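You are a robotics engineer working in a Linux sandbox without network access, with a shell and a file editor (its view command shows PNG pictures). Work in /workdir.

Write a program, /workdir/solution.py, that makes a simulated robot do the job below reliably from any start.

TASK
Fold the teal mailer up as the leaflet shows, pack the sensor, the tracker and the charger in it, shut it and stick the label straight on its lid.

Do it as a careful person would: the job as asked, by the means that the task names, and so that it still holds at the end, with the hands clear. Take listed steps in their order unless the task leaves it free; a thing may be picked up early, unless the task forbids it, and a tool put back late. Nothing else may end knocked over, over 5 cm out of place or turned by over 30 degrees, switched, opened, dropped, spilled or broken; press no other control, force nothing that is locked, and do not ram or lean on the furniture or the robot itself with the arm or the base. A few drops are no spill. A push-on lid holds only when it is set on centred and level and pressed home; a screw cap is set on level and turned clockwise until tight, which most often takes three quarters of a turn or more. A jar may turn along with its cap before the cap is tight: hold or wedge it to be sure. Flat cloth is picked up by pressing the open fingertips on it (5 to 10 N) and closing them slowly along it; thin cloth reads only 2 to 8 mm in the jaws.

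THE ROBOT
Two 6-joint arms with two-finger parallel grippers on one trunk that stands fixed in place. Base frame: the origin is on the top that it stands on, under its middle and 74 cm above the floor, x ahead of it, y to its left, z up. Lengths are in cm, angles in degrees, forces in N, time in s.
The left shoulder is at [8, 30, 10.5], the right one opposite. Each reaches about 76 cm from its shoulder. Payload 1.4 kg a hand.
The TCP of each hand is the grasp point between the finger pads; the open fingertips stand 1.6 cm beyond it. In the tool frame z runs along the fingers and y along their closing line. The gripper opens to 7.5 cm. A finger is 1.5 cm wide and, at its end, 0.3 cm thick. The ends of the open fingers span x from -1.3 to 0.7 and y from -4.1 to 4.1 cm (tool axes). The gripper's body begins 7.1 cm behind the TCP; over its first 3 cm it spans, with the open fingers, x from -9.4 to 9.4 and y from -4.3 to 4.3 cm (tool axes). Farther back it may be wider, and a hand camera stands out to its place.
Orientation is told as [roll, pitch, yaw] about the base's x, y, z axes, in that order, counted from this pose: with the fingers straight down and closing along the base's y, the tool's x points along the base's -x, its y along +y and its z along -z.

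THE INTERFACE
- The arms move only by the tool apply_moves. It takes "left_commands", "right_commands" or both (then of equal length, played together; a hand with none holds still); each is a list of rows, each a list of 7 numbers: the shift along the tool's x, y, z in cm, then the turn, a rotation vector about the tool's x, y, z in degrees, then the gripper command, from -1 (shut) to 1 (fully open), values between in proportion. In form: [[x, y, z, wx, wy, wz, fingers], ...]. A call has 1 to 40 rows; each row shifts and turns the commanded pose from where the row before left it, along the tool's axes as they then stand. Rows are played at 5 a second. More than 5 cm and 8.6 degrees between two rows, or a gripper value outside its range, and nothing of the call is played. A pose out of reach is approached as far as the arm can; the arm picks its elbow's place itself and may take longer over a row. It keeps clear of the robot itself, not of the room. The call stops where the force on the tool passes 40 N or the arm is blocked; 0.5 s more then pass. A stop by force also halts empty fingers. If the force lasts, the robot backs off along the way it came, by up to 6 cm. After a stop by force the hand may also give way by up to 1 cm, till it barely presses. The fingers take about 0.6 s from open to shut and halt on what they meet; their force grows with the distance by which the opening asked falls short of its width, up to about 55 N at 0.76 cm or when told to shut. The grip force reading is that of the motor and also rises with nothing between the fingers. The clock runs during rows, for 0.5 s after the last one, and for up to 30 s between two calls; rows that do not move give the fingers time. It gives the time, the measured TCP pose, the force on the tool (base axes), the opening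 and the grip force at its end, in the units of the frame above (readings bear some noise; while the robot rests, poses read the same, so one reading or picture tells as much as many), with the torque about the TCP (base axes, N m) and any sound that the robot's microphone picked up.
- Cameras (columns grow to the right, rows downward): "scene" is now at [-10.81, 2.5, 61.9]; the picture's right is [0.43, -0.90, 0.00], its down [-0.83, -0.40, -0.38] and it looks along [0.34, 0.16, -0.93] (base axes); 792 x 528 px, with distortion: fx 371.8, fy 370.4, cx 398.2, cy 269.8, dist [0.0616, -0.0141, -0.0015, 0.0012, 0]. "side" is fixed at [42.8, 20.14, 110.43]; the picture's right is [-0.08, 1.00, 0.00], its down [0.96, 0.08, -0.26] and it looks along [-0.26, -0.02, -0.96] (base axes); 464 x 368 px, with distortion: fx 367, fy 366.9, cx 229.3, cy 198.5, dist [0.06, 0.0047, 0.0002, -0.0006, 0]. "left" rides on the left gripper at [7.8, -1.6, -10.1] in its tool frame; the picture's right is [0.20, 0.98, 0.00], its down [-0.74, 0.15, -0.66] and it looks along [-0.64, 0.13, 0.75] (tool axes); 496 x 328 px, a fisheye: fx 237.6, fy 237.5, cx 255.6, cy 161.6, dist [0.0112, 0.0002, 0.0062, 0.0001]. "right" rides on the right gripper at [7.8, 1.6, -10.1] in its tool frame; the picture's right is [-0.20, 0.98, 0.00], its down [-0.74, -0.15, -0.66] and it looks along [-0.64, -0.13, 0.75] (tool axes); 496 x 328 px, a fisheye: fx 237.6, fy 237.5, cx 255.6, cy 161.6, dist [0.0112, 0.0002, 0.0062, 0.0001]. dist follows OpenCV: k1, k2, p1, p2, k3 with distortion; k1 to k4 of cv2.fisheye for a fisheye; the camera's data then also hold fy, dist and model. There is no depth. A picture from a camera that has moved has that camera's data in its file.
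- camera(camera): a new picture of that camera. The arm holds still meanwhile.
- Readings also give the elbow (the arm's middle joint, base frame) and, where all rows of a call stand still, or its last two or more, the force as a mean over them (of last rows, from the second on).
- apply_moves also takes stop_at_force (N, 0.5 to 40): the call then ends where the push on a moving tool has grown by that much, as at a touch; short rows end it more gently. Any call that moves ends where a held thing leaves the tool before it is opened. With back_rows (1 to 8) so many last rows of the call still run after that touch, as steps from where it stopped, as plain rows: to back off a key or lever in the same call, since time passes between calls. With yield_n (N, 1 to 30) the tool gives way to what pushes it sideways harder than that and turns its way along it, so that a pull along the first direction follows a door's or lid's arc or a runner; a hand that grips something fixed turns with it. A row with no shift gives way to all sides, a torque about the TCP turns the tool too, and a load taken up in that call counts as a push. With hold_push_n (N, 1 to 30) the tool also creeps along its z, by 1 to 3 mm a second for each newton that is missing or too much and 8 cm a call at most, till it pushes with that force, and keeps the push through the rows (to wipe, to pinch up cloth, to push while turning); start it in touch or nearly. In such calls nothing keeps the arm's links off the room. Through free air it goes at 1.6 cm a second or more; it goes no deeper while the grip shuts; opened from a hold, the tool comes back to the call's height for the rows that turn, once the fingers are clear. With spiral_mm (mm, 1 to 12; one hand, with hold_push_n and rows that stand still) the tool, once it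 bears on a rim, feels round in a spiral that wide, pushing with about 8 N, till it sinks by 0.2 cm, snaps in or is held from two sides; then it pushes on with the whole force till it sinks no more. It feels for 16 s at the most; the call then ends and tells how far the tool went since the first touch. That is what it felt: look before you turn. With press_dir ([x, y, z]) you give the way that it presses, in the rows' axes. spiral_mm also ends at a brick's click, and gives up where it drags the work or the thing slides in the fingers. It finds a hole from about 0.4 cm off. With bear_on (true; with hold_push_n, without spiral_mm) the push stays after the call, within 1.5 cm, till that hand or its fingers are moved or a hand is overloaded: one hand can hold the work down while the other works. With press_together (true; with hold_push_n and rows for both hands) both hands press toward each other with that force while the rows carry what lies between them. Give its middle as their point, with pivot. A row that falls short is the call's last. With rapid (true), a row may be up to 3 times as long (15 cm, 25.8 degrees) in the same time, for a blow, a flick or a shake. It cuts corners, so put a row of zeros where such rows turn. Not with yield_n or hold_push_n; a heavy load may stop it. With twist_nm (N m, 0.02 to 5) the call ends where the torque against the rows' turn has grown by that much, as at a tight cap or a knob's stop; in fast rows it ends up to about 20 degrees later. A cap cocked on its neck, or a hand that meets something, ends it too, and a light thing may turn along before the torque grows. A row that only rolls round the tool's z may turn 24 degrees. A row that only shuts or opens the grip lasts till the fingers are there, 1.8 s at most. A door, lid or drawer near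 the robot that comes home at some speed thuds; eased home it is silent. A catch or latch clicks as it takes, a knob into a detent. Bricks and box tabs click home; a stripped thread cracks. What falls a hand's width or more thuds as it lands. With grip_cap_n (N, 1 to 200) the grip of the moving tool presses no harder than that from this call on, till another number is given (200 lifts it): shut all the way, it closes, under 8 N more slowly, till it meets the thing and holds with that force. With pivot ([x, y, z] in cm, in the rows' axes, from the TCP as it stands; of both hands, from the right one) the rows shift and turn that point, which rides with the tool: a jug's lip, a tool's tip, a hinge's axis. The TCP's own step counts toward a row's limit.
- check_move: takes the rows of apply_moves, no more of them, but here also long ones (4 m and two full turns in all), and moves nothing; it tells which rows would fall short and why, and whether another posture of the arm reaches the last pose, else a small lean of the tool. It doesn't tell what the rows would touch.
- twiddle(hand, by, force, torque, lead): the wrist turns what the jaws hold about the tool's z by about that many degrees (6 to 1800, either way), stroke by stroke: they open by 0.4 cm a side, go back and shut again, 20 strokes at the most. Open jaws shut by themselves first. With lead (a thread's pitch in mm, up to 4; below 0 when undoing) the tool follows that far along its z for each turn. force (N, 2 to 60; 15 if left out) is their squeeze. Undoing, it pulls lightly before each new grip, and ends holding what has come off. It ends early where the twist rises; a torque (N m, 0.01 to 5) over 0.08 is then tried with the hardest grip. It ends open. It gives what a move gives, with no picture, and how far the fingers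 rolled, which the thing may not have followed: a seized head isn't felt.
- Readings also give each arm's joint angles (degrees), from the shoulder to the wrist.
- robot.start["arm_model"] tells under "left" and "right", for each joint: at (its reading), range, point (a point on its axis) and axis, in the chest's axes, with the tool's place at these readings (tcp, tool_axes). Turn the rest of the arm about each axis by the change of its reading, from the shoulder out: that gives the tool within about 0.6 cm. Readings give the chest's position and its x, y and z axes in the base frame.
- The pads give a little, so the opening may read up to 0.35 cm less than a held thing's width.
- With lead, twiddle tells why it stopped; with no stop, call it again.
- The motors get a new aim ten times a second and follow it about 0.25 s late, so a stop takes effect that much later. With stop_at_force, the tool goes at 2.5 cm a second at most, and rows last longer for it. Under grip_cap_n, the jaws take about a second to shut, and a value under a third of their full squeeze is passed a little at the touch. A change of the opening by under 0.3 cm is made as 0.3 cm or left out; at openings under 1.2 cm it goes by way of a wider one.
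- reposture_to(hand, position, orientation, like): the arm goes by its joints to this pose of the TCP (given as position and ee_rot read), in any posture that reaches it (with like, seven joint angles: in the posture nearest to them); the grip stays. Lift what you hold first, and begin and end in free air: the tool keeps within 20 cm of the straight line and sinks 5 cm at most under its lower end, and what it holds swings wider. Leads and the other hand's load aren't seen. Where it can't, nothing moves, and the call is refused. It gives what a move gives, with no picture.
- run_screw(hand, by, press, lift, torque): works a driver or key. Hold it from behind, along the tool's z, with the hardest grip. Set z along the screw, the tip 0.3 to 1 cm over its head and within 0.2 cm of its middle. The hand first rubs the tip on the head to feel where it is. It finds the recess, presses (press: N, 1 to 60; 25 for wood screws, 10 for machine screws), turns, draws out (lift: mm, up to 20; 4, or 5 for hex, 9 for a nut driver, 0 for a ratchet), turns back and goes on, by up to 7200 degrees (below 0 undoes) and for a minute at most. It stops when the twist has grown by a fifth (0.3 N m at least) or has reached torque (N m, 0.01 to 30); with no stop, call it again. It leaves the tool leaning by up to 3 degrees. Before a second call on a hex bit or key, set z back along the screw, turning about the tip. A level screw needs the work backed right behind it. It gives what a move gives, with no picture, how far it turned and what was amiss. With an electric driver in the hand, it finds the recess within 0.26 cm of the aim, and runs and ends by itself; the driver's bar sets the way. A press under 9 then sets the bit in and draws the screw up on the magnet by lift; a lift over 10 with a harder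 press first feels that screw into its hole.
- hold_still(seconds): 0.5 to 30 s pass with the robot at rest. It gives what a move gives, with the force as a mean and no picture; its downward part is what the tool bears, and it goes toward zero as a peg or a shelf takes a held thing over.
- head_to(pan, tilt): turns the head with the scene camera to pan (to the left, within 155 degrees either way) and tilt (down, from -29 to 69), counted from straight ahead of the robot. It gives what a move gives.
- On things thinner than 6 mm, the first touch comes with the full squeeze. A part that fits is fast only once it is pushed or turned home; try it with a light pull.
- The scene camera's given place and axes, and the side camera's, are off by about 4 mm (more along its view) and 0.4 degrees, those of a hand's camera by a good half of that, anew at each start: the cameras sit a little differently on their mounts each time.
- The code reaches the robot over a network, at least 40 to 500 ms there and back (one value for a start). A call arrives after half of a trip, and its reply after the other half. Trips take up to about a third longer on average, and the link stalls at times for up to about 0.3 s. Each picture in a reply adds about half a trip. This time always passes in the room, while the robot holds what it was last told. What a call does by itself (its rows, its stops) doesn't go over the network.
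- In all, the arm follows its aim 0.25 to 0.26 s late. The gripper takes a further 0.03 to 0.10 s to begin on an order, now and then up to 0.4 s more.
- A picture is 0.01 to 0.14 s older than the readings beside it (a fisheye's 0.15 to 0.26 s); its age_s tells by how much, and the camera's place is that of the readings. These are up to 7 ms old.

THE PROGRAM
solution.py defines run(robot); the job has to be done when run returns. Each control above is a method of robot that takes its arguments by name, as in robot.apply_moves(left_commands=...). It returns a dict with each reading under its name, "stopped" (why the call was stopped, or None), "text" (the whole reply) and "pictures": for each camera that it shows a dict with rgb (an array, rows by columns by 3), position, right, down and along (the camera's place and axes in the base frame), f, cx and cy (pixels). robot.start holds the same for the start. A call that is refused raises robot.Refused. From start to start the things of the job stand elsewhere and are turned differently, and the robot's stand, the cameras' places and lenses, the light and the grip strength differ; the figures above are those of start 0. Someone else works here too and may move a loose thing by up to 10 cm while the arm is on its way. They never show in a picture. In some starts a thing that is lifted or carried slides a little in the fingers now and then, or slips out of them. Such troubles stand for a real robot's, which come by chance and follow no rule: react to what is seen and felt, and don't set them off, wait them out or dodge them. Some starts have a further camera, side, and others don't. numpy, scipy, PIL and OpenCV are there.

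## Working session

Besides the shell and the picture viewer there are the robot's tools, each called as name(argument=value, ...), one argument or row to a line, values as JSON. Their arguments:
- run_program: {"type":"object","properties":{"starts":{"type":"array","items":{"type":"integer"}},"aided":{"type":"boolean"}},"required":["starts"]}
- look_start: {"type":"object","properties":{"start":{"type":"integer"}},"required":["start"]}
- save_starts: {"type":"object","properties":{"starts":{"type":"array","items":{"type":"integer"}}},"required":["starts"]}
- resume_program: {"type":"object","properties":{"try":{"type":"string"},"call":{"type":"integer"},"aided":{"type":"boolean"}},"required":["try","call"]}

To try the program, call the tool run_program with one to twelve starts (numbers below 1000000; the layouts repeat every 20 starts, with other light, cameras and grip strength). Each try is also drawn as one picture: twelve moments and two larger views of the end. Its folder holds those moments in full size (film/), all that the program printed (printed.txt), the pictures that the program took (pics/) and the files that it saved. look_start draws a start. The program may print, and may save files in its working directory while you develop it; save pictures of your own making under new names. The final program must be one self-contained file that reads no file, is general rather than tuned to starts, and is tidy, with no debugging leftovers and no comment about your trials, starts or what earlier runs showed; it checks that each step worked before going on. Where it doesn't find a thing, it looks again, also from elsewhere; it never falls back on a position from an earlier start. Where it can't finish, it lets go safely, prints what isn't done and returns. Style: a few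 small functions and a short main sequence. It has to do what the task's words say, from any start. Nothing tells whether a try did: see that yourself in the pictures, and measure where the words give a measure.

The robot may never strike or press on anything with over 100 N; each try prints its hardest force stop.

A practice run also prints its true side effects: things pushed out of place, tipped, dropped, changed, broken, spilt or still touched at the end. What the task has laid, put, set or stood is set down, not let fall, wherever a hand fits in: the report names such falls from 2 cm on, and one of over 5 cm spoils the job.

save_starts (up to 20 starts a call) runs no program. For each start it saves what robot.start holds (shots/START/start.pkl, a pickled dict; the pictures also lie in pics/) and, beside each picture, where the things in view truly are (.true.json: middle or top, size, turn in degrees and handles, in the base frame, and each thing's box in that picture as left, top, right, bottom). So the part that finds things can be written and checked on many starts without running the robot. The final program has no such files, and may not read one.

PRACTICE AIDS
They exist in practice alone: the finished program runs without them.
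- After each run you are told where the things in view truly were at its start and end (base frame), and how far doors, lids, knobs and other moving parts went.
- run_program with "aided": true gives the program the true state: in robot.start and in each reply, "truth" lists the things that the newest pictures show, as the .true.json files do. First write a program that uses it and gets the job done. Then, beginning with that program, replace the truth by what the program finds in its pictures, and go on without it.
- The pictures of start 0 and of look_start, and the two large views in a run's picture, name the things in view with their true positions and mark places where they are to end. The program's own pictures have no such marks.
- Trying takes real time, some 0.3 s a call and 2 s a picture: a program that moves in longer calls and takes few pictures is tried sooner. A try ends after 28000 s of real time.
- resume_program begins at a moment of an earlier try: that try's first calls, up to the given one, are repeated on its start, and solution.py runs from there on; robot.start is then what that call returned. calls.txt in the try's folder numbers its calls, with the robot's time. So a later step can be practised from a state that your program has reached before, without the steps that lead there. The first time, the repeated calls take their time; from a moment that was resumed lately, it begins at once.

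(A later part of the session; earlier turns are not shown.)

```bash
cd /workdir/dev; cat find.py job.py
```

```text
from see import *
from fold import *


class Plan:
    """A picture laid on a level and seen from above: rows run along x, columns along y."""

    def __init__(self, view, middle, reach, level=0.0, cell=0.2):
        offsets = np.arange(-reach, reach, cell)
        self.eye, self.level, self.cell, self.corner = view.place, level, cell, np.array(middle[:2]) - reach
        self.rgb = view.plan(middle[0] + offsets, middle[1] + offsets, level).astype(np.float32)
        self.heed = cv2.erode(np.float32(self.rgb.max(2) > 0), np.ones((5, 5)))
        grey = view.rgb[np.ptp(view.rgb, axis=2) < 0.12 * view.rgb.max(2)]
        self.table = np.median(grey[grey.max(1) > 0.75 * np.percentile(grey.max(1), 80)], 0)

    def cells(self, points):
        flat = self.eye + (points - self.eye) * (self.level - self.eye[2]) / (points[:, 2:] - self.eye[2])
        return (flat[:, :2] - self.corner)[:, ::-1] / self.cell

    def hide(self, centres, radii):
        """Leave out what these balls cover."""
        for at, centre, radius in zip(self.cells(centres), centres, radii):
            drop, far = self.eye[2] - centre[2], np.linalg.norm(centre - self.eye)
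            if drop > 5 and far > 18:
                size = radius * (self.eye[2] - self.level) / drop * np.sqrt(far / drop)
                cv2.circle(self.heed, np.round(at).astype(int), int(size / self.cell), 0, -1)

    def hide_dark(self):
        """Leave out the dark grey of the hands."""
        soft = cv2.GaussianBlur(self.rgb, (0, 0), 1)
        dark = (soft.max(2) < 0.6 * self.table.max()) & (np.ptp(soft, axis=2) < 0.25 * soft.max(2))
        self.heed *= 1 - cv2.dilate(cv2.erode(np.float32(dark), np.ones((3, 3))), np.ones((7, 7)))

    def paint(self, faces):
        canvas = np.zeros(np.multiply(self.heed.shape, 3), np.uint8)
        points = np.round((self.cells(np.vstack([corners for corners, _ in faces])) * 3 + 1) * 16).astype(np.int32)
        for outline, (_, shade) in zip(np.split(points, np.cumsum([len(corners) for corners, _ in faces])), faces):
            cv2.fillPoly(canvas, [outline], 255 * shade, shift=4)
        return cv2.resize(canvas, self.heed.shape, interpolation=cv2.INTER_AREA) / np.float32(255)

    def misfit(self, seen, faces, blur):
        """Where the faces differ from what is seen, blurred over so many centimetres."""
        coarse = max(1, int(blur / self.cell))
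        miss = cv2.resize((self.paint(faces) - seen) * self.heed, None, fx=1 / coarse, fy=1 / coarse, interpolation=cv2.INTER_AREA)
        return cv2.GaussianBlur(miss, (0, 0), blur / self.cell / coarse).ravel() * coarse * self.cell

    def cost(self, seen, faces, blur=0.2):
        return np.sum(self.misfit(seen, faces, blur) ** 2)

    def fit(self, seen, faces, first, steps, blurs):
        """Vary a model's values until its faces cover what is seen; those that do not show stay as they were."""
        x = first = np.array(first, float)
        for turn_by, blur in enumerate(blurs):
            def misses(x):
                return np.r_[self.misfit(seen, faces(x), blur), 0.06 * (x - first) / steps]

            miss, nudges = misses(x), np.diag(steps) * (-1) ** turn_by
            slopes = np.stack([misses(x + nudge) - miss for nudge in nudges], 1)
            move = np.linalg.solve(slopes.T @ slopes + 0.005 * np.eye(len(x)), slopes.T @ miss) @ nudges
            x = min((x - share * move for share in (1, 0.4, 0)), key=lambda x: np.sum(misses(x) ** 2))
        return x


def mailer_faces(box, folds, eye):
    """Teal faces and bare cut edges of the mailer, the farthest panel first."""
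    faces = []
    shapes = sorted(panels(box, folds).items(), key=lambda item: item[1][0][:, 2].mean() - 0.3 * np.linalg.norm(item[1][0].mean(0) - eye))
    for name, (corners, normal) in shapes:
        near, far = (corners + k * np.sign(normal @ (eye - corners[0])) * normal for k in (0.13, -0.13))
        faces.append((far, 1))
        faces += [(np.array([near[k], near[k + 1], far[k + 1], far[k]]), 0) for k in CUT[name]]
        faces.append((near, 1))
    return faces


def cut_edges(name):
    outline, hinges = PANELS[name][1], [np.add(child[0], child[-1]) / 2 for parent, child in PANELS.values() if parent == name]
    return [k for k in range(len(outline) - 1) if all(np.linalg.norm(np.add(outline[k], outline[k + 1]) / 2 - hinge) > 0.1 for hinge in hinges)]


CUT = {name: cut_edges(name) for name in PANELS}


def teal_share(rgb):
    teal = tealness(rgb) / (cv2.GaussianBlur(rgb.max(2), (0, 0), 0.7) + 10)
    return np.clip((teal / np.median(teal[teal > 0.25]) - 0.15) / 0.7, 0, 1)


def find_mailer(plan, box, folds, loose):
    """Pose of the mailer and angles of its loose creases, starting from what they should be, or None."""
    seen, steps = teal_share(plan.rgb), np.r_[0.2, 0.2, 1, np.full(len(loose), 3)]
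    first = np.r_[box.x, box.y, box.yaw, [folds[name] for name in loose]]

    def faces(x):
        return mailer_faces(Frame(*x[:3]), {**folds, **dict(zip(loose, x[3:]))}, plan.eye)

    def wrong(x):
        return plan.cost(np.maximum(seen, cv2.erode(plan.paint(faces(x)), np.ones((9, 9)))), faces(x), 0.4)

    def centred(yaw):
        x = np.r_[first[:2], yaw, first[3:]]
        there, here = (np.argwhere(mask * plan.heed > 0.5).mean(0) for mask in (seen, plan.paint(faces(x))))
        return np.r_[x[:2] + (there - here) * plan.cell, x[2:]]

    def refolded(x):
        for k, name in [*enumerate(loose, 3)] * 2:
            angles = [x[k], *range(-80 if name == "lid" or "ear" in name[0] else 0, 125, 8)]
            x = min((np.r_[x[:k], angle, x[k + 1:]] for angle in angles), key=lambda x: plan.cost(seen, faces(x), 0.4) + 0.02 * abs(x[k] - first[k]))
        return x

    if np.sum(seen * plan.heed) * plan.cell ** 2 < 60:
        return None
    fits = []
    for guess in (lambda: first, lambda: refolded(first),
                  lambda: min(map(centred, box.yaw + np.arange(-110, 111, 10)), key=lambda x: plan.cost(seen, faces(x), 1.0)),
                  lambda: refolded(min(fits, key=wrong))):
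        fits.append(plan.fit(seen, faces, guess(), steps, (1.5, 1, 1, 0.6, 0.6, 0.4, 0.4, 0.3, 0.3, 0.2, 0.2, 0.2)))
        if wrong(fits[-1]) < 2.5:
            break
    x = min(fits, key=wrong)
    plan.dbg = [round(float(wrong(x)), 1) for x in fits], seen, plan.paint(faces(x))  # DEV
    return (Frame(*x[:3]), dict(zip(loose, x[3:]))) if wrong(x) < 40 else None


SIZES = {"sensor": (7.0, 4.5, 1.8), "tracker": (6.2, 4.0, 1.7), "charger": (6.6, 4.4, 1.8), "label": (8.5, 6.0, 0.0)}
CORNERS = np.array([(1, 1, 0), (-1, 1, 0), (-1, -1, 0), (1, -1, 0)]) / 2


def likeness(name, plan):
    """How orange, black or white each cell is, in units of the table's brightness, with print filled in."""
    rgb = plan.rgb / plan.table
    tone = {"tracker": rgb[..., 0] - rgb[..., 2], "charger": -rgb.max(2) - np.ptp(rgb, axis=2)}.get(name, rgb.min(2))
    size = int(1.0 / plan.cell) | 1
    return cv2.morphologyEx(np.float32(tone), cv2.MORPH_CLOSE, cv2.getStructuringElement(cv2.MORPH_ELLIPSE, (size, size)))


def best_oblong(plan, tone, size):
    """Place and heading of the oblong that stands out best on all four sides, and the tones in and around it."""
    offsets = np.arange(-int(7.5 / plan.cell), int(7.5 / plan.cell) + 1) * plan.cell
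    grid, best = np.stack(np.meshgrid(offsets, offsets, indexing="ij"), -1), (-np.inf,)
    inland = cv2.erode(np.ones_like(tone), np.ones((int(11 / plan.cell),) * 2), borderValue=0) * plan.heed
    for yaw in range(0, 180, 10):
        local = grid @ turn(Z, yaw)[:2, :2]
        beyond = np.abs(local) - np.array(size[:2]) / 2
        inside, around = [], []
        for axis, sign in ((0, 1), (0, -1), (1, 1), (1, -1)):
            side = (beyond[..., 1 - axis] < -0.3) & (sign * local[..., axis] > 0)
            for means, middle in ((inside, -0.55), (around, 1.3)):
                strip = np.float32(side & (np.abs(beyond[..., axis] - middle) < 0.4))
                means.append(cv2.filter2D(tone, -1, strip / strip.sum()))
        inside, around = np.sort(inside, 0), np.sort(around, 0)
        score = (inside[:2].mean(0) - around[2:].mean(0)) * inland
        at = np.unravel_index(score.argmax(), score.shape)
        best = max(best, (score[at], *(plan.corner + np.multiply(at, plan.cell)), yaw, inside[2][at], around[2][at]))
    return best


def find_thing(name, plan):
    """Pose of a thing whose top lies on the plan's level, or None if nothing there is like it."""
    tone, size = likeness(name, plan), SIZES[name]
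    contrast, x, y, yaw, inside, around = best_oblong(plan, tone, size)

    def faces(pose):
        top = CORNERS * size @ turn(Z, -pose[2]) + (pose[0], pose[1], plan.level)
        foot = top - 0.85 * size[2] * Z * (name != "sensor")
        return [(np.array([top[k - 1], top[k], foot[k], foot[k - 1]]), 1) for k in range(4)] + [(top, 1)]

    near = cv2.dilate(plan.paint(faces((x, y, yaw))), np.ones((int(2.4 / plan.cell),) * 2))
    seen = np.clip((tone - around) / max(inside - around, 0.01) * 2 - 0.5, 0, 1) * near
    outlines = cv2.findContours(np.uint8(seen > 0.7), cv2.RETR_EXTERNAL, cv2.CHAIN_APPROX_SIMPLE)[0]
    seen = cv2.drawContours(np.float32(seen), outlines, -1, 1, -1)
    pose = plan.fit(seen, faces, (x, y, yaw), (0.15, 0.15, 3), (0.8, 0.5, 0.3, 0.3, 0.2, 0.2))
    plan.dbg = (contrast, inside, around, plan.cost(seen, faces(pose)), seen, plan.paint(faces(pose)))  # DEV
    return Frame(*pose) if contrast > 0.2 and plan.cost(seen, faces(pose)) < 3.5 else None


def find_held_label(plan, tip, yaw, slope):
    """How far the label reaches behind the fingertips, its shift to their left and its heading, or None."""
    seen = np.clip(likeness("label", plan) * 3 - 1.3, 0, 1)

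    def faces(x):
        return [(tip + (CORNERS * SIZES["label"] + (x[0] - 4.25, x[1], 0)) @ (turn(Z, x[2]) @ turn(Y, -x[3])).T, 1)]

    x = plan.fit(seen, faces, (1.4, 0, yaw, slope + 6), (0.2, 0.2, 2, 1), (1.5, 1, 0.6, 0.4, 0.3, 0.2, 0.2))
    near = cv2.dilate(plan.paint(faces(x)), np.ones((9, 9)))
    plan.dbg = x, plan.cost(seen * near, faces(x)), seen, plan.paint(faces(x))  # DEV
    return x[:3] if plan.cost(seen * near, faces(x)) < 8 else None
from find import *

SURVEY = [(((25, 19, 11), (-85, 25, 0)), ((25, 2, 11), (90, 25, 0))),
          (((35, 17, 7), (-100, 30, -10)), ((34, 0, 8), (105, 35, 20))),
          (((36, 14, 10), (-120, 20, 15)), ((37, -2, 12), (125, 25, 0))),
          (((22, 22, 10), (-75, 5, 0)), ((15, 3, 12), (90, 20, -10)))]


class Job(Rig):
    """The robot with its eyes, and what it knows of the table and the mailer."""

    def __init__(self, robot):
        super().__init__(robot)
        self.scene_error, self.edge, self.box, self.feeder = np.zeros(6), None, None, np.zeros((0, 3))
        self.folds, self.captive = {}, set()

    def picture(self, name):
        return View(self.robot.camera(camera=name)["pictures"][name])

    def view(self, arm=None):
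        """A new picture from the head or from a hand, with the camera's true place."""
        view = self.picture(arm.name if arm else "scene")
        view.place, view.axes = hand_camera(arm, view, arm.q) if arm else shifted(view.place, view.axes, self.scene_error)
        return view

    def plan(self, middle, reach, level=0.0, arm=None):
        plan = Plan(self.view(arm), middle, reach, level, 0.15 if arm else 0.2)
        for balls in (self.left.body(), self.right.body(), (np.linspace(*MAST, 20)[:8], np.full(8, 3.5))):
            plan.hide(*balls)
        return plan

    def glimpse(self, loose):
        plan = self.plan((self.box.x, self.box.y), 36)
        plan.hide_dark()
        found = find_mailer(plan, self.box, self.folds, loose)
        self.compare(found, plan, loose)  # DEV
        return found

    def look(self):
        """Find where the mailer lies and how its loose creases stand."""
        for pan in (0, 15, -15):
            if pan:
                self.aside()
                self.note(self.robot.head_to(pan=pan, tilt=66))
            found = self.glimpse([name for name in self.folds if name not in self.captive])
            if pan:
                self.note(self.robot.head_to(pan=0, tilt=69))
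            if found:
                self.box, self.folds = found[0], {**self.folds, **found[1]}
                self.obstacles = np.vstack([self.feeder, rim(self.box, self.folds)])
                return
        raise Stuck("the mailer is not to be seen")

    def hover(self, aims):
        """Swing the hands to these aims over the mailer, and make sure that it still lies there."""
        self.travel(aims)
        found = self.glimpse([])
        if found and self.box.differs(found[0], 1.8, 10):
            raise Stuck("the mailer has been moved")

    def find(self, name):
        """Search the table for a thing: from the head, then from over the table with a hand."""
        middle, level, arm = ((10, 50), 7.5, self.left) if name == "label" else ((17, -8), SIZES[name][2], self.right)
        for spot in (None, (24, 16), (14, 14), (30, 32)):
            if spot:
                self.travel({arm: Aim((spot[0], spot[1] * arm.side + 22 * (arm.side > 0), 19), hand(60, 30), OPEN)}, rest=2)
            thing = find_thing(name, self.plan(middle, 26 if name == "label" else 38, level, spot and arm))
            self.compare_thing(name, thing, spot and arm)  # DEV
            if thing:
                return thing
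        raise Stuck(f"the {name} is not to be seen")

    def insist(self, act, done, failure, tries=3):
        """Act, clear the hands and look, until the outcome is as it should be."""
        for _ in range(tries):
            try:
                act()
            except Stuck as why:
                print(f"Starting this step again: {why}.")
                self.let_go()
                failed = True
            else:
                failed = False
            self.aside()
            self.look()
            if not failed and done():
                return
        raise Stuck(failure)


def first_reached(arm, choices, room=0.7):
    for path in choices:
        if arm.reaches(path, room):
            return path
    raise Stuck(f"the {arm.name} hand cannot reach its place")


def survey(job):
    """Learn the errors of arms and cameras from the flat blank, and find the table's edge."""
    job.note(job.robot.head_to(pan=0, tilt=69))
    for _ in range(3):
        scene, shots = job.picture("scene"), []
        pose = find_flat(scene)
        if pose is None:
            job.aside()
            continue
        for pair in SURVEY:
            job.move({arm: Aim(p, hand(*angles), OPEN) for arm, (p, angles) in zip(job.arms, pair)}, rest=2)
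            shots += [(arm, job.picture(arm.name), arm.q) for arm in job.arms]
        job.aside()
        fit, misses = calibrate(job.arms, scene, shots, pose)
        for arm in job.arms:
            arm.resync()
        job.scene_error, job.box = fit[3:9], Frame(*fit[:3])
        job.look()
        print(fit[:9], fit[9:15], fit[24:30], np.mean(np.abs(misses) < 0.008))  # DEV
        if not job.box.differs(Frame(*fit[:3]), 0.6, 2) and np.mean(np.abs(misses) < 0.008) > 0.5:
            job.edge = find_edge(job.view())
            return
    raise Stuck("the flat mailer could not be made out")
```

```bash
cd /workdir/dev; cat steps.py lid.py
```

```text
from job import *

PLOUGH = [(-32, 6, -1, 33, 20), (-28, 6, -1.5, 33, 20), (-27, 6, 0, 32, 20), (-25.5, 5.5, 4, 20, 25), (-23, 5, 9, 10, 30), (-21, 5, 11, 8, 30),
          (-18, 4, 12.5, 8, 30), (-16, 4, 12, 8, 30), (-14.5, 4, 9.5, 8, 30), (-12.5, 4, 5.5, 12, 25), (-10.5, 3, 3, 18, 20)]
ROLL = [(4.3, 20.5, 1, 38), (3.5, 19, 4.5, 42), (2, 16.5, 7.5, 52), (1, 13, 9.3, 65), (-0.3, 10, 9.3, 80), (-0.7, 7.5, 8.5, 90, 2),
        (-0.7, 5.8, 7.8, 90, 5), (-0.7, 5, 6.5, 90, 7.5), (-0.7, 5, 4.8, 90, 7.5),
        (-1, 5.6, 3.3, 90, 6), (-1, 7, 2.2, 90, 3.6)]
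CREEP = 11


def slide_to_edge(job):
    """Slide the flat blank until its front wall juts out over the table's edge."""
    def wanted():
        box = job.box
        return np.array([job.edge - 7 + 0.06 * abs(box.yaw) - box.x, 14 + 0.15 * max(box.yaw, 0) - box.y, 0])

    def slide():
        arm, shift = job.right, wanted() * min(1.65, 16 / np.linalg.norm(wanted()))
        press, push = Aim(job.box.at((0, 0, 0.3)) - 0.2 * shift, hand(70, 45), 3), 2.5 * unit(shift) - 5 * Z
        job.hover({arm: press.but(by=6 * Z)})
        job.move({arm: [press.but(by=1.5 * Z), press, press.but(force=-5 * Z), press.but(force=push), press.but(by=shift, force=push)]}, 6, rest=1)
        show(job, arm)  # DEV
        job.lift(arm)
        job.box = Frame(*(job.box.at((0, 0, 0)) + 0.6 * shift)[:2], job.box.yaw)

    def there():
        return abs(wanted()[0]) < 1 and abs(wanted()[1]) < 4

    if not there():
        job.insist(slide, there, "the blank would not slide to the table's edge", tries=5)


def carry(job, stations):
    """Pinch the front wall and carry the mailer through as many of these stations as one grip allows."""
    def pinch(box, v, R, lift):
        return box.aim((5.65, v, 3.0 + lift), R)

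    def progress(arm, v, R):
        aims = [pinch(job.box, v, R, 5)] + [pinch(station, v, R, lift) for station in stations]
        return next((k for k, aim in enumerate(aims) if not arm.reaches([aim])), len(aims)) - 1

    lift = 3.0 if len(stations) > 3 else 1.0
    arms = [job.left if stations[-1].yaw > 0 else job.right] if job.captive else [job.right, job.left]
    grips = [(arm, v, hand(heading, tilt)) for v in (0, 3, -3) for tilt in (10, 0, 20, -10, -20, 30) for heading in (90, -90) for arm in arms]
    count, (arm, v, R) = max(((progress(*grip), grip) for grip in grips), key=lambda choice: choice[0])
    if count < 1:
        raise Stuck("no hand can carry the mailer on")
    print('grip', arm.name, v, R[:, 2], count, len(stations))  # DEV
    grip = pinch(job.box, v, R, 0).but(gap=4)
    job.hover({arm: grip.but(by=6 * Z)})
    job.move({arm: [grip, grip.but(gap=0)]}, 10, rest=3)
    carried = [pinch(station, v, R, lift) for station in [job.box] + stations[:count]]
    job.move({arm: carried + [carried[-1].but(by=-lift * Z)]}, 10, rest=1)
    job.box = stations[count - 1]
    job.lift(arm, by=6, gap=4)


def place_box(job, setback, y, yaw):
    """Bring the mailer to this pose, its middle setback from the table's edge; a flat lid is swung wide of the arm's foot."""
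    goal = Frame(job.edge - setback, y, yaw)

    def move_on():
        by = wrapped(yaw - job.box.yaw)
        wide = 0 if "lid" in job.folds else 4 * min(1, abs(by) / 100)
        carry(job, [Frame(job.box.x + t * (goal.x - job.box.x) + wide * np.sin(np.pi * t), job.box.y + t * (y - job.box.y), job.box.yaw + t * by)
                    for t in np.linspace(0, 1, int(abs(by) / 18) + 2)[1:]])

    def there():
        return abs(job.box.x - goal.x) < 1 and not job.box.differs(goal, 2, 5)

    if not there():
        job.insist(move_on, there, "the mailer could not be put in place", tries=5)


def raise_front(job):
    """Hold the floor down and push the front wall far past upright, so that it springs back to upright."""
    slide_to_edge(job)
    side = 1 if job.box.yaw > 1 else -1
    box, (pusher, holder), firm = job.box.on(side), job.arms[::side], hand(-90, 32, -32)

    def arc(angle, radius, push=0, inward=0, R=hand(-90, 45, -25), off=0.55):
        out, up = way(0, -angle), way(0, -angle - 90)
        return box.aim((5.65, 3, 0.3) + radius * out - off * up, R, force=push * up - inward * out)

    hold, = first_reached(holder, ([box.aim((-6, -1, 0.3), hand(90 + by, 35), OPEN)] for by in (0, 15, 30)))
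    job.hover({holder: hold.but(by=7 * Z), pusher: arc(0, 8.8, off=-7)})
    job.move({holder: hold.but(by=2 * Z), pusher: arc(0, 8.8, off=-2)})
    job.move({holder: [hold, hold.but(force=-20 * Z)], pusher: arc(-10, 8.3)}, 8)
    job.folds.update({"front": 90, ("front ear", 1): -25, ("front ear", -1): -25})
    job.move({pusher: [arc(-12, 5.4), arc(0, 5.3, 1, 1), arc(15, 5.3, 3, 1), arc(30, 5.3, 3), arc(45, 5.3, 4)]
              + [arc(a, 5.2, 2 + a / 30) for a in (60, 75, 90, 105)] + [arc(120, 5.2, 6, off=0.4)]}, 7)
    job.move({pusher: [arc(a, 5.3, f, -f / 6, firm, 0.3) for a, f in ((130, 8), (138, 13), (145, 16.5))]}, 4, rest=1)
    local(job, box, pusher)  # DEV
    job.wait(6)
    job.move({pusher: [arc(a, 5.3, f, R=firm) for a, f in ((135, 5), (120, 2), (105, 1), (90, 0), (70, 0))]}, 8)
    job.lift(pusher, holder)


def raise_back(job):
    """Hold the floor down, plough in under the lid and push the back wall far past upright."""
    place_box(job, 4.5, -2, -100)
    box, (pusher, holder) = job.box, job.arms

    def plough(u, v, z, dip, heading, force=(0, 0, 0)):
        return box.aim((u, v, z), pointing(way(heading, dip), -Y), force=force)

    def arc(angle, push, dip, off=0.5):
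        out, up = way(180, -angle), way(180, -angle - 90)
        return plough(*((-5.65, 1, 0.15) + 4.8 * out - off * up), dip, 5, push * up)

    hold, behind = box.aim((2.4, -1, 0.3), pointing(way(180, 79), -Y)), [plough(-26, 3, 5, 35, 15), plough(-16, 3, 5, 35, 5)]
    flat = job.folds.get("back", 0) < 55
    job.hover({holder: hold.but(by=10 * Z), pusher: plough(-33, 6, 5, 33, 20)})
    job.move({holder: [hold.but(by=2 * Z), hold, hold.but(force=-22 * Z)]}, 8)
    job.folds.update({"back": 88, "lid": -40, ("back ear", 1): -35, ("back ear", -1): -35})
    job.move({pusher: [plough(*knot) for knot in PLOUGH] if flat else behind}, 8)
    knots = [(35, 1, 20), (45, 2, 22), (60, 3, 25), (80, 4, 28), (100, 5, 31), (120, 6, 34), (135, 10, 35, 0.3), (146, 15, 35, 0.3)]
    drift = job.guide(pusher, [arc(*knot) for knot in knots[0 if flat else 3:]])
    for push in (18, 20, 22, 23, 24, 24):
        drift = job.guide(pusher, [arc(155, push, 35, 0.3)], drift=drift)
        u, _, z = box.local(pusher.pose()[0]) - (-5.65, 0, 0.6)
        local(job, box, pusher); print('angle', np.degrees(np.arctan2(z, -u)).round())  # DEV
        if np.degrees(np.arctan2(z, -u)) > 160:
            break
    job.wait(6)
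    job.move({pusher: [arc(130, 4, 35), arc(105, 1, 35), arc(85, 0, 35)] + behind[::-1]}, 8)
    job.lift(holder)


def raise_walls(job):
    job.insist(lambda: raise_front(job), lambda: job.folds["front"] > 83, "the front wall does not stand")
    job.insist(lambda: raise_back(job), lambda: job.folds["back"] > 83, "the back wall does not stand")


def crease(job, arm, grip, angles):
    """Turn a pinched flap from the first angle to the second, hold it while the card gives, and ease it back to the third."""
    job.move({arm: [grip(angle) for angle in np.linspace(angles[0], angles[1], 9)]}, 8)
    show(job, arm); truth(job)  # DEV
    job.wait(CREEP)
    job.move({arm: [grip(angle) for angle in np.linspace(angles[1], angles[2], 5)]}, 8, rest=1)


def fold_ear(job, box, arm, end):
    """Pinch the front (end 1) or back (end -1) ear from above and turn it in."""
    def grip(angle, gap=0.0, lead=0.0):
        heading = 90 + end * (angle + lead)
        R = hand(heading - 180, 22) if end > 0 else hand(heading, 6)
        return box.aim((end * 5.65, 9.48, 4.2) + 3.4 * way(90 + end * angle, 0), R, gap)

    name = ("front ear" if end > 0 else "back ear", box.side)
    start = max(job.folds[name], -30 if end > 0 else 0)
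    lead, gap = (max(22 - start, 0), OPEN) if end < 0 else (0, 5.5)
    job.travel({arm: grip(start, gap, lead).but(by=5 * Z)})
    job.move({arm: grip(start, gap, lead)}, rest=1)
    job.folds[name] = 90
    job.move({arm: [grip(start + lead, 2.5), grip(start + lead)]}, 5, rest=3)
    crease(job, arm, grip, (start + lead, 157, 95))
    job.lift(arm, by=5, gap=3.5)


def fold_ears(job):
    for side in (1, -1):
        def unfolded():
            return [end for end, name in ((-1, "back ear"), (1, "front ear")) if job.folds[name, side] < 78]

        def fold_both():
            place_box(job, 2, 0, 0)
            box, (worker, holder) = job.box.on(side), job.arms[::side]
            hold = box.aim((-1, -16, 0.3), hand(90, 35), 5)
            job.hover({holder: hold.but(by=6 * Z)})
            job.move({holder: [hold, hold.but(force=-14 * Z)]}, 8)
            for end in unfolded():
                fold_ear(job, box, worker, end)
            job.lift(holder)

        job.insist(fold_both, lambda: not unfolded(), "an ear does not stay in")


def roll_side(job, side):
    """Lift a side flap from below, lay it over the ears and squeeze its tabs into the floor."""
    place_box(job, 2, 0, 0)
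    box, (worker, holder) = job.box.on(side), job.arms[::side]

    def at(u, v, z, dip, gap=0.0):
        return box.aim((u, v, z), pointing(way(-90, dip), -X), gap, finger=-Y)

    hold, rolled = box.aim((-0.5, -4.5, 0.3), pointing(way(90, 68), -Y), 4), job.folds.get(("top", side), 0) > 60
    job.hover({holder: hold.but(by=10 * Z), worker: at(-0.7, 5, 10, 90, OPEN) if rolled else at(4.8, 27, 6, 50)})
    job.move({holder: [hold.but(by=2 * Z), hold, hold.but(force=-14 * Z)]}, 8)
    job.folds.update({("outer", side): 90, ("top", side): 88, ("inner", side): 92})
    if not rolled:
        job.move({worker: at(4.8, 26, 1, 42)})
        job.settle([worker])
        job.move({worker: [at(4.8, 25.5, -2.2, 38), at(4.8, 21, -2.2, 38)]}, 8)
    drift = job.guide(worker, [at(*knot) for knot in ROLL[7 if rolled else 0:]], 6)
    job.move({holder: hold.but(force=-6 * Z)})
    grip, seated = at(-1, 8.6, 4.6, 90, 1.8).but(by=drift * (1, 0, 1)), False
    for gap in (0.88, 0.8, 0.94, 0.72, 0.85, 0.8):
        job.move({worker: grip}, 4, rest=1)
        job.move({worker: [grip.but(gap=gap), grip.but(by=-0.5 * Z, gap=gap), grip.but(by=-1.5 * Z, gap=gap, force=-22 * Z)]}, 2, rest=2)
        local(job, box, worker); truth(job)  # DEV
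        job.move({worker: grip.but(p=worker.pose()[0], gap=gap)})
        job.move({worker: worker.aim.but(gap=1.8)}, rest=1)
        if seated:
            break
        seated = job.clicks >= 2
    job.lift(worker, gap=3)
    job.lift(holder)


def roll_sides(job):
    for side in (1, -1):
        job.clicks = 0
        job.insist(lambda: roll_side(job, side), lambda: job.clicks >= 2 and job.folds["outer", side] > 80, "a side wall has not locked")
        square = {**{(name, side): 90 for name in HALF_PANELS if name != "wing"}, "front": 90, "back": 90}
        job.folds.update(square)
        job.captive.update(square)
from steps import *


def on_lid(opened, s, v, d=0.0):
    """A point s from the hinge and d under the lid, which stands open by that angle."""
    return np.array([-5.65, v, 6.45]) + s * way(0, -opened) + d * way(0, 90 - opened)


def pinch(job, arm, grip, gap, come):
    """Come in to this grip on a sheet of card and close on it."""
    job.hover({arm: grip.but(by=come, gap=gap)})
    job.move({arm: grip.but(gap=gap)}, rest=1)
    job.settle([arm], 0.3, 2)
    job.move({arm: grip}, rest=3)


def fold_wing(job, side):
    """Hold the box by its front wall and crease one of the lid's wings."""
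    place_box(job, 6, 0, -45 * side)
    box, (worker, holder), opened = job.box.on(side), job.arms[::side], 90 - job.folds["lid"]

    def grip(angle):
        along, out = way(0, -opened), turn(way(0, -opened), -angle) @ Y
        return box.aim(on_lid(opened, 6.0, 8.65) + 3.3 * out, pointing(-along - 0.8 * out, -out))

    start = job.folds.get(("wing", side), 0)
    pinch(job, holder, box.aim((5.65, -4.5, 4.0), hand(90, 48)), 4, 6 * Z)
    pinch(job, worker, grip(start), 6 if start < 30 else 3.5, -5 * grip(start).R[:, 2])
    job.folds["wing", side] = 90
    crease(job, worker, grip, (start, 152, 92))
    loose = grip(92).but(gap=2.5)
    job.move({worker: [loose, loose, loose.but(by=box.axes @ (3.5 * way(0, 90 - opened)) - 2.5 * loose.R[:, 2])]})
    job.lift(holder, gap=4, by=6)


def fold_tuck(job):
    """Crease the tuck flap at the lid's end."""
    place_box(job, 6, 0, -45)
    box, arm, opened, start = job.box, job.right, 90 - job.folds["lid"], job.folds.get("tuck", 0)

    def grip(angle):
        out = way(0, angle - opened)
        return box.aim(on_lid(opened, 11.05, 3) + 3.6 * out, pointing(Y - out, -Y))

    pinch(job, arm, grip(start), 5, box.axes @ (5 * way(0, start - opened)))
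    job.folds["tuck"] = 72
    crease(job, arm, grip, (start, 135, 80))
    loose = grip(80).but(gap=2.5)
    job.move({arm: [loose, loose, loose.but(by=box.axes @ (5 * way(0, 80 - opened)))]})


def fold_flaps(job):
    for side in (-1, 1):
        job.insist(lambda: fold_wing(job, side), lambda: job.folds["wing", side] > 80, "a wing of the lid does not stay in")
        job.captive.add(("wing", side))
    job.insist(lambda: fold_tuck(job), lambda: job.folds["tuck"] > 58, "the tuck flap does not stay bent")


def close_lid(job):
    """Roll the lid down with one hand while the other keeps the tuck flap bent in behind the front wall."""
    box, (pusher, guide), start = job.box, job.arms, 90 - job.folds["lid"]

    def on_top(opened, push=0.0, ahead=0.0):
        R = pointing(way(0, np.interp(opened, [30, 100], [50, 25])), -Z)
        return box.aim(on_lid(opened, 8.8, -1, -0.25), R, 6, push * way(0, 90 - opened) + ahead * X)

    def on_tuck(opened, fold, push=0.0, r=3.8, off=0.3):
        out, face = way(0, fold - opened), way(0, fold - opened - 90)
        return box.aim(on_lid(opened, 11.05, 0) + r * out + off * face, pointing(way(90 - box.yaw, 18), -Y), force=-push * face)

    if start > 20:
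        hold = box.aim((4.7, -3, 6.6), pointing(way(90 - box.yaw, 20), -Y))
        job.hover({guide: hold.but(by=5 * Z), pusher: on_top(start).but(by=box.axes @ (-4 * way(0, 90 - start)))})
        job.move({guide: [hold.but(by=1.5 * Z), hold, hold.but(force=-10 * Z)]}, 8)
        job.move({pusher: [on_top(start)] + [on_top(opened, 2.5) for opened in (115, 95, 78, 62, 50) if opened < start] + [on_top(42, 2.5, -1)]}, 8)
        local(job, box, guide, pusher); truth(job)  # DEV
        job.move({guide: [hold, hold.but(by=0.6 * Z), hold.but(by=box.axes @ (6, 0, 1)), on_tuck(42, 80, off=3)]}, 10)
        for opened, fold, r, push in ((42, 85, 3.8, 0.5), (42, 103, 3.8, 2.5), (42, 120, 3.8, 4), (35, 120, 3.7, 4), (28, 118, 3.4, 4), (20, 112, 2.8, 4)):
            job.move({pusher: on_top(opened, 3, 0.5 * push - 1), guide: on_tuck(opened, fold, push, r)}, 4)
        local(job, box, guide, pusher); truth(job)  # DEV
        job.move({guide: [guide.aim.but(force=(0, 0, 0)), on_tuck(20, 100, r=2, off=5)], pusher: on_top(18, 3, -1)})
    else:
        job.hover({pusher: on_top(start).but(by=4 * Z)})
    job.folds.update({"lid": 90, "tuck": 90})
    job.move({pusher: [on_top(8, 4), on_top(0, 6), on_top(0, 12)]}, 5, rest=2)
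    local(job, box, pusher); truth(job)  # DEV
    job.wait(CREEP)
    job.lift(pusher)


def shut(job):
    job.insist(lambda: close_lid(job), lambda: job.folds["lid"] > 84 and job.folds["tuck"] > 78, "the lid does not stay shut")
    job.folds.update({"lid": 90, "tuck": 90})
    job.captive.update(("lid", "tuck"))
```

```bash
cd /workdir/dev; cat pack.py label.py main.py
```

```text
from lid import *

SLOTS = {"sensor": 5.2, "charger": -5.2, "tracker": 0.0}


def grasps(name, upright):
    """Ways to take a thing in its own frame, the handiest first; upright ones suit the mailer."""
    length, width, _ = SIZES[name]
    ways = [(abs(skew) + abs(tilt - 20) / 3 + abs(roll) + 25 * (across > 0), hand(across + skew + flip, tilt, roll), across)
            for across, skews in ((0, (0, 12, -12)), (90, (0,))) for skew in skews for flip in (0, 180)
            for tilt in (20, 10, 0, -10, -20, 30) for roll in (0, 10, -10)]
    for cost, R, across in sorted(ways, key=lambda way: way[0]):
        if (cost < 4 or not upright) and (length < 6.8 or not across):
            yield (0, 0, 0.5), R, OPEN if across else width + 2.4


def holding(job, name):
    if job.right.gap < 3.3:
        raise Stuck(f"the {name} is not in the fingers")


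def take(job, name, thing, grasp):
    """Come down on a thing, after a closer look from the hand, grasp it and lift it a little."""
    arm = job.right
    job.travel({arm: thing.aim(*grasp).but(by=7 * Z)}, rest=2)
    closer = find_thing(name, job.plan((thing.x, thing.y), 16, SIZES[name][2], arm))
    job.compare_thing(name, closer, arm)  # DEV
    if closer:
        closer = Frame(closer.x, closer.y, thing.yaw + wrapped(closer.yaw - thing.yaw, 180))
        if closer.differs(thing, 2, 15):
            raise Stuck(f"the {name} has been moved")
    aim = (closer or thing).aim(*grasp)
    job.move({arm: aim.but(by=2.5 * Z)}, 10, rest=1)
    job.settle([arm])
    job.move({arm: [aim, aim, aim.but(gap=0)]}, 8, rest=4)
    show(job, arm, tag=name)  # DEV
    job.lift(arm, by=5)
    holding(job, name)


def set_down(job, name, aim, opening):
    arm = job.right
    job.move({arm: aim.but(by=1.5 * Z)}, 10, rest=1)
    job.settle([arm])
    job.move({arm: [aim, aim.but(force=-3 * Z)]}, 5, rest=1)
    show(job, arm, tag='down')  # DEV
    holding(job, name)
    loose = aim.but(gap=arm.gap + opening)
    job.move({arm: [loose] * 3 + [loose.but(by=-3 * aim.R[:, 2]), loose.but(by=5 * Z - 3 * aim.R[:, 2])]})


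def reachable_grasp(job, name, thing, upright):
    return next((grasp for room in (1.5, 0.7) for grasp in grasps(name, upright)
                 if job.right.reaches([thing.aim(*grasp), thing.aim(*grasp).but(by=7 * Z)], room)), None)


def parking(job, name):
    return {"sensor": Frame(job.edge - 12.7, -32, -80), "tracker": Frame(job.edge - 4.2, -35, 0), "charger": Frame(job.edge - 4.2, -28, 0)}[name]


def park(job, name):
    """Put a thing by, beyond the sweep of the blank and where it is easy to take again."""
    thing = job.find(name)
    grasp = reachable_grasp(job, name, thing, False)
    if grasp is None:
        raise Stuck(f"the {name} is out of reach")
    down, _ = first_reached(job.right, ([aim, aim.but(by=5 * Z)] for by in (0, 180, 15, -15, 165, 195)
                                        for aim in [parking(job, name).aim((0, 0, 0.5), turn(Z, by) @ grasp[1])]))
    take(job, name, thing, grasp)
    job.travel({job.right: down.but(by=5 * Z)})
    holding(job, name)
    set_down(job, name, down, 1.6)


def clear_table(job):
    for name in ("sensor", "tracker", "charger"):
        job.insist(lambda: park(job, name), lambda: not job.find(name).differs(parking(job, name), 2.5, 180), f"the {name} lies in the way", tries=5)


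def put_in(job, name):
    arm, thing = job.right, job.find(name)
    grasp = reachable_grasp(job, name, thing, True)
    if grasp is None:
        park(job, name)
        raise Stuck(f"the {name} had to be turned first")
    take(job, name, thing, grasp)
    down = job.box.aim((-0.4, SLOTS[name], 0.8), hand(180, 20, -2.3 * SLOTS[name]))
    job.lift(arm, by=4)
    job.hover({arm: down.but(by=9 * Z - 2 * down.R[:, 2] * (1, 1, 0))})
    holding(job, name)
    job.move({arm: down.but(by=-4 * down.R[:, 2])})
    set_down(job, name, down, 0.8)
    job.lift(arm, by=3)


def left_out(job, name):
    thing = find_thing(name, job.plan((17, -8), 38, SIZES[name][2]))
    job.compare_thing(name, thing, None)  # DEV
    return thing and (np.abs(job.box.local(thing.at((0, 0, 0)))) > (5.65, 9.8, 1)).any()


def pack(job):
    """Turn the box so that the label will go on easily, and lay the three things in it side by side."""
    (_, skew, _), _ = choose_grip(job.left, find_label(job))
    place_box(job, 8, -6, -55 - max(skew, 0))
    for name in SLOTS:
        job.insist(lambda: put_in(job, name), lambda: not left_out(job, name), f"the {name} is not in the mailer", tries=5)
from pack import *

LID_TOP = 6.45


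def label_axes(slope, skew, twist=0.0):
    """Hand axes in the label's frame for a pinch that bends its end up by slope and sideways by twist."""
    return spin(np.radians([twist, -slope, 0])) @ pointing(way(180 + skew, 0), -way(90 + skew, 0))


def find_label(job):
    """The label on its feeder, with u toward the end that juts out."""
    label = job.find("label")
    label = Frame(label.x, label.y, wrapped(label.yaw, 180))
    job.feeder = np.array([label.at((u, v, z)) for u in np.linspace(-10, 1.8, 7) for v in np.linspace(-6, 6, 7) for z in (2, 5, 7.5)])
    job.obstacles = np.vstack([job.feeder, rim(job.box, job.folds)])
    return label


def scoop(label, slope, skew, twist):
    """Aims that bring one finger under the label's jutting end, bend that up and close on it."""
    R, wide = label_axes(slope, skew, twist), max(3.8, (0.7 + 1.4 * np.sin(np.radians(slope))) / np.cos(np.radians(slope)))

    def lifted(share, gap):
        tip = (1.6, -skew / 60, 7.5) + 2.65 * way(0, -share * slope) - 1.4 * way(0, -slope)
        return label.aim(tip, R, gap, finger=-Z)

    under = lifted(0, wide)
    return [under.but(by=label.axes @ (1.5, 0, 1)), under.but(by=label.axes @ (1, 0, -0.2)), under,
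            lifted(0.35, 0.79 * wide), lifted(0.7, 2), lifted(1, 1), lifted(1, 0)]


def choose_grip(arm, label):
    """The flattest and straightest pinch that the arm reaches, and its path up to where the label hangs free."""
    grips = [(slope, skew, twist) for slope in range(15, 71, 5) for skew in range(-45, 31, 15) for twist in (0, 10, -10)]
    for slope, skew, twist in sorted(grips, key=lambda grip: grip[0] + 0.5 * abs(grip[1]) + 3 * abs(grip[2])):
        path = scoop(label, slope, skew, twist)
        if arm.reaches(path[::2], 0.4) and arm.posture(path[2])[0][4] < np.radians(163):
            with suppress(Stuck):
                return (slope, skew, twist), path + first_reached(arm, (
                    [label.aim((u, -skew / 60, 13.5), label_axes(steep, skew + by, twist))]
                    for u in (3, 5, 7, 10) for by in (0, -15, -30, -50) for steep in (slope + 10, 50, 60, 40)), 0.4)
    raise Stuck("the label is out of reach")


def take_label(job):
    """Peel the label off and show it to the head camera; tells the pinch's skew and the label's frame about the fingertips."""
    arm, seen = job.left, find_label(job)
    (slope, skew, twist), path = choose_grip(arm, seen); print(slope, skew, twist)  # DEV
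    (_, skew, _), path = choose_grip(arm, seen)
    job.travel({arm: path[0]})
    job.move({arm: path[1]}, rest=1)
    job.settle([arm])
    job.move({arm: path[2:7]}, 2, rest=4)
    local(job, seen, arm)  # DEV
    job.move({arm: path[7]}, 4)
    shown = Frame(job.edge - 3, job.box.y + 5, job.box.yaw + 180)
    job.travel({arm: shown.aim((0, 0, 16), label_axes(30, skew))}, rest=2)
    plan = job.plan((shown.x + 3, shown.y), 14, 13)
    plan.hide_dark()
    held = find_held_label(plan, arm.pose()[0], shown.yaw, 30)
    job.compare_held(plan, shown)  # DEV
    if held is None:
        raise Stuck("the label is not in the fingers")
    askew = held[2] - shown.yaw
    return skew, (held[0], held[1], askew if abs(askew) > 4 else 0)


def lay_label(job):
    """Touch the label's far end down, roll the rest on, and hold it with the other hand while the fingers slide off."""
    (arm, presser), (skew, (behind, aside, askew)) = job.arms, take_label(job)
    goal = Frame(*job.box.at((0, 1.8, 0))[:2], job.box.yaw + 180)

    def lay(chord, above=0.0):
        return goal.aim((-4.25, -aside, LID_TOP + above) + (8.5 - behind) * way(0, -chord), turn(Z, -askew) @ label_axes(30, skew))

    job.move({arm: lay(50, 1.5)}, 10, rest=1)
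    job.settle([arm])
    job.move({arm: [lay(chord) for chord in (50, 42, 36, 29, 22, 15, 8)]}, 4, rest=1)
    press = goal.aim((-2, 0, LID_TOP), hand(-20, 40), 3)
    job.travel({presser: press.but(by=4 * Z)})
    job.move({presser: [press, press.but(force=-6 * Z)]}, 6, rest=1)
    local(job, goal, arm, presser)  # DEV
    job.move({arm: arm.aim.but(gap=0.8)}, rest=2)
    job.move({arm: arm.aim.but(by=goal.axes @ (3.5, 0, 0))}, 3, rest=1)
    job.lift(arm)
    job.lift(presser, by=4)


def label_on_lid(job):
    label = find_thing("label", job.plan((job.box.x, job.box.y), 16, LID_TOP))
    job.compare_thing("label", label, None)  # DEV
    return label


def stick_label(job):
    """Lay the label on the lid and smooth it from its middle to both ends with the opening fingertips."""
    job.insist(lambda: lay_label(job), lambda: label_on_lid(job), "the label is not on the lid")
    arm, label = job.right, label_on_lid(job)
    label = Frame(label.x, label.y, job.box.yaw + wrapped(label.yaw - job.box.yaw, 180))
    strokes = [label.aim((0, v, LID_TOP), hand(90, 5), 0.4) for v in (0, -1.9, 1.9)]
    job.travel({arm: strokes[0].but(by=3 * Z)})
    for aim in strokes:
        pressed = [aim.but(gap=gap, force=-7 * Z) for gap in np.linspace(0.4, OPEN, 10)]
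        job.move({arm: [aim.but(by=1.5 * Z)] * 3 + [aim] + pressed[:1] * 2 + pressed + pressed[-1:] * 2 + [aim.but(by=1.5 * Z, gap=OPEN)]}, 6)
    job.lift(arm, by=4)
    job.aside()
    job.look()
    label = label_on_lid(job)
    if not label or abs(wrapped(label.yaw - job.box.yaw, 180)) > 7:
        raise Stuck("the label does not lie straight on the lid")
from label import *

STEPS = [(survey, "finding the mailer"), (clear_table, "making room"), (raise_walls, "raising the front and back walls"),
         (fold_ears, "turning the ears in"), (roll_sides, "locking the side walls"), (fold_flaps, "creasing the lid's flaps"),
         (pack, "packing the sensor, the tracker and the charger"), (shut, "shutting the lid"), (stick_label, "sticking the label on")]


def run(robot):
    job = Job(robot)
    for done, (step, _) in enumerate(STEPS):
        try:
            step(job)
        except (Stuck, robot.Refused) as why:
            print(f"Stopped: {why}. Not done: {'; '.join(what for _, what in STEPS[done:])}.")
            with suppress(Stuck, robot.Refused):
                job.let_go()
                job.aside()
            return
    print("The mailer is folded, packed, shut and labelled.")
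```

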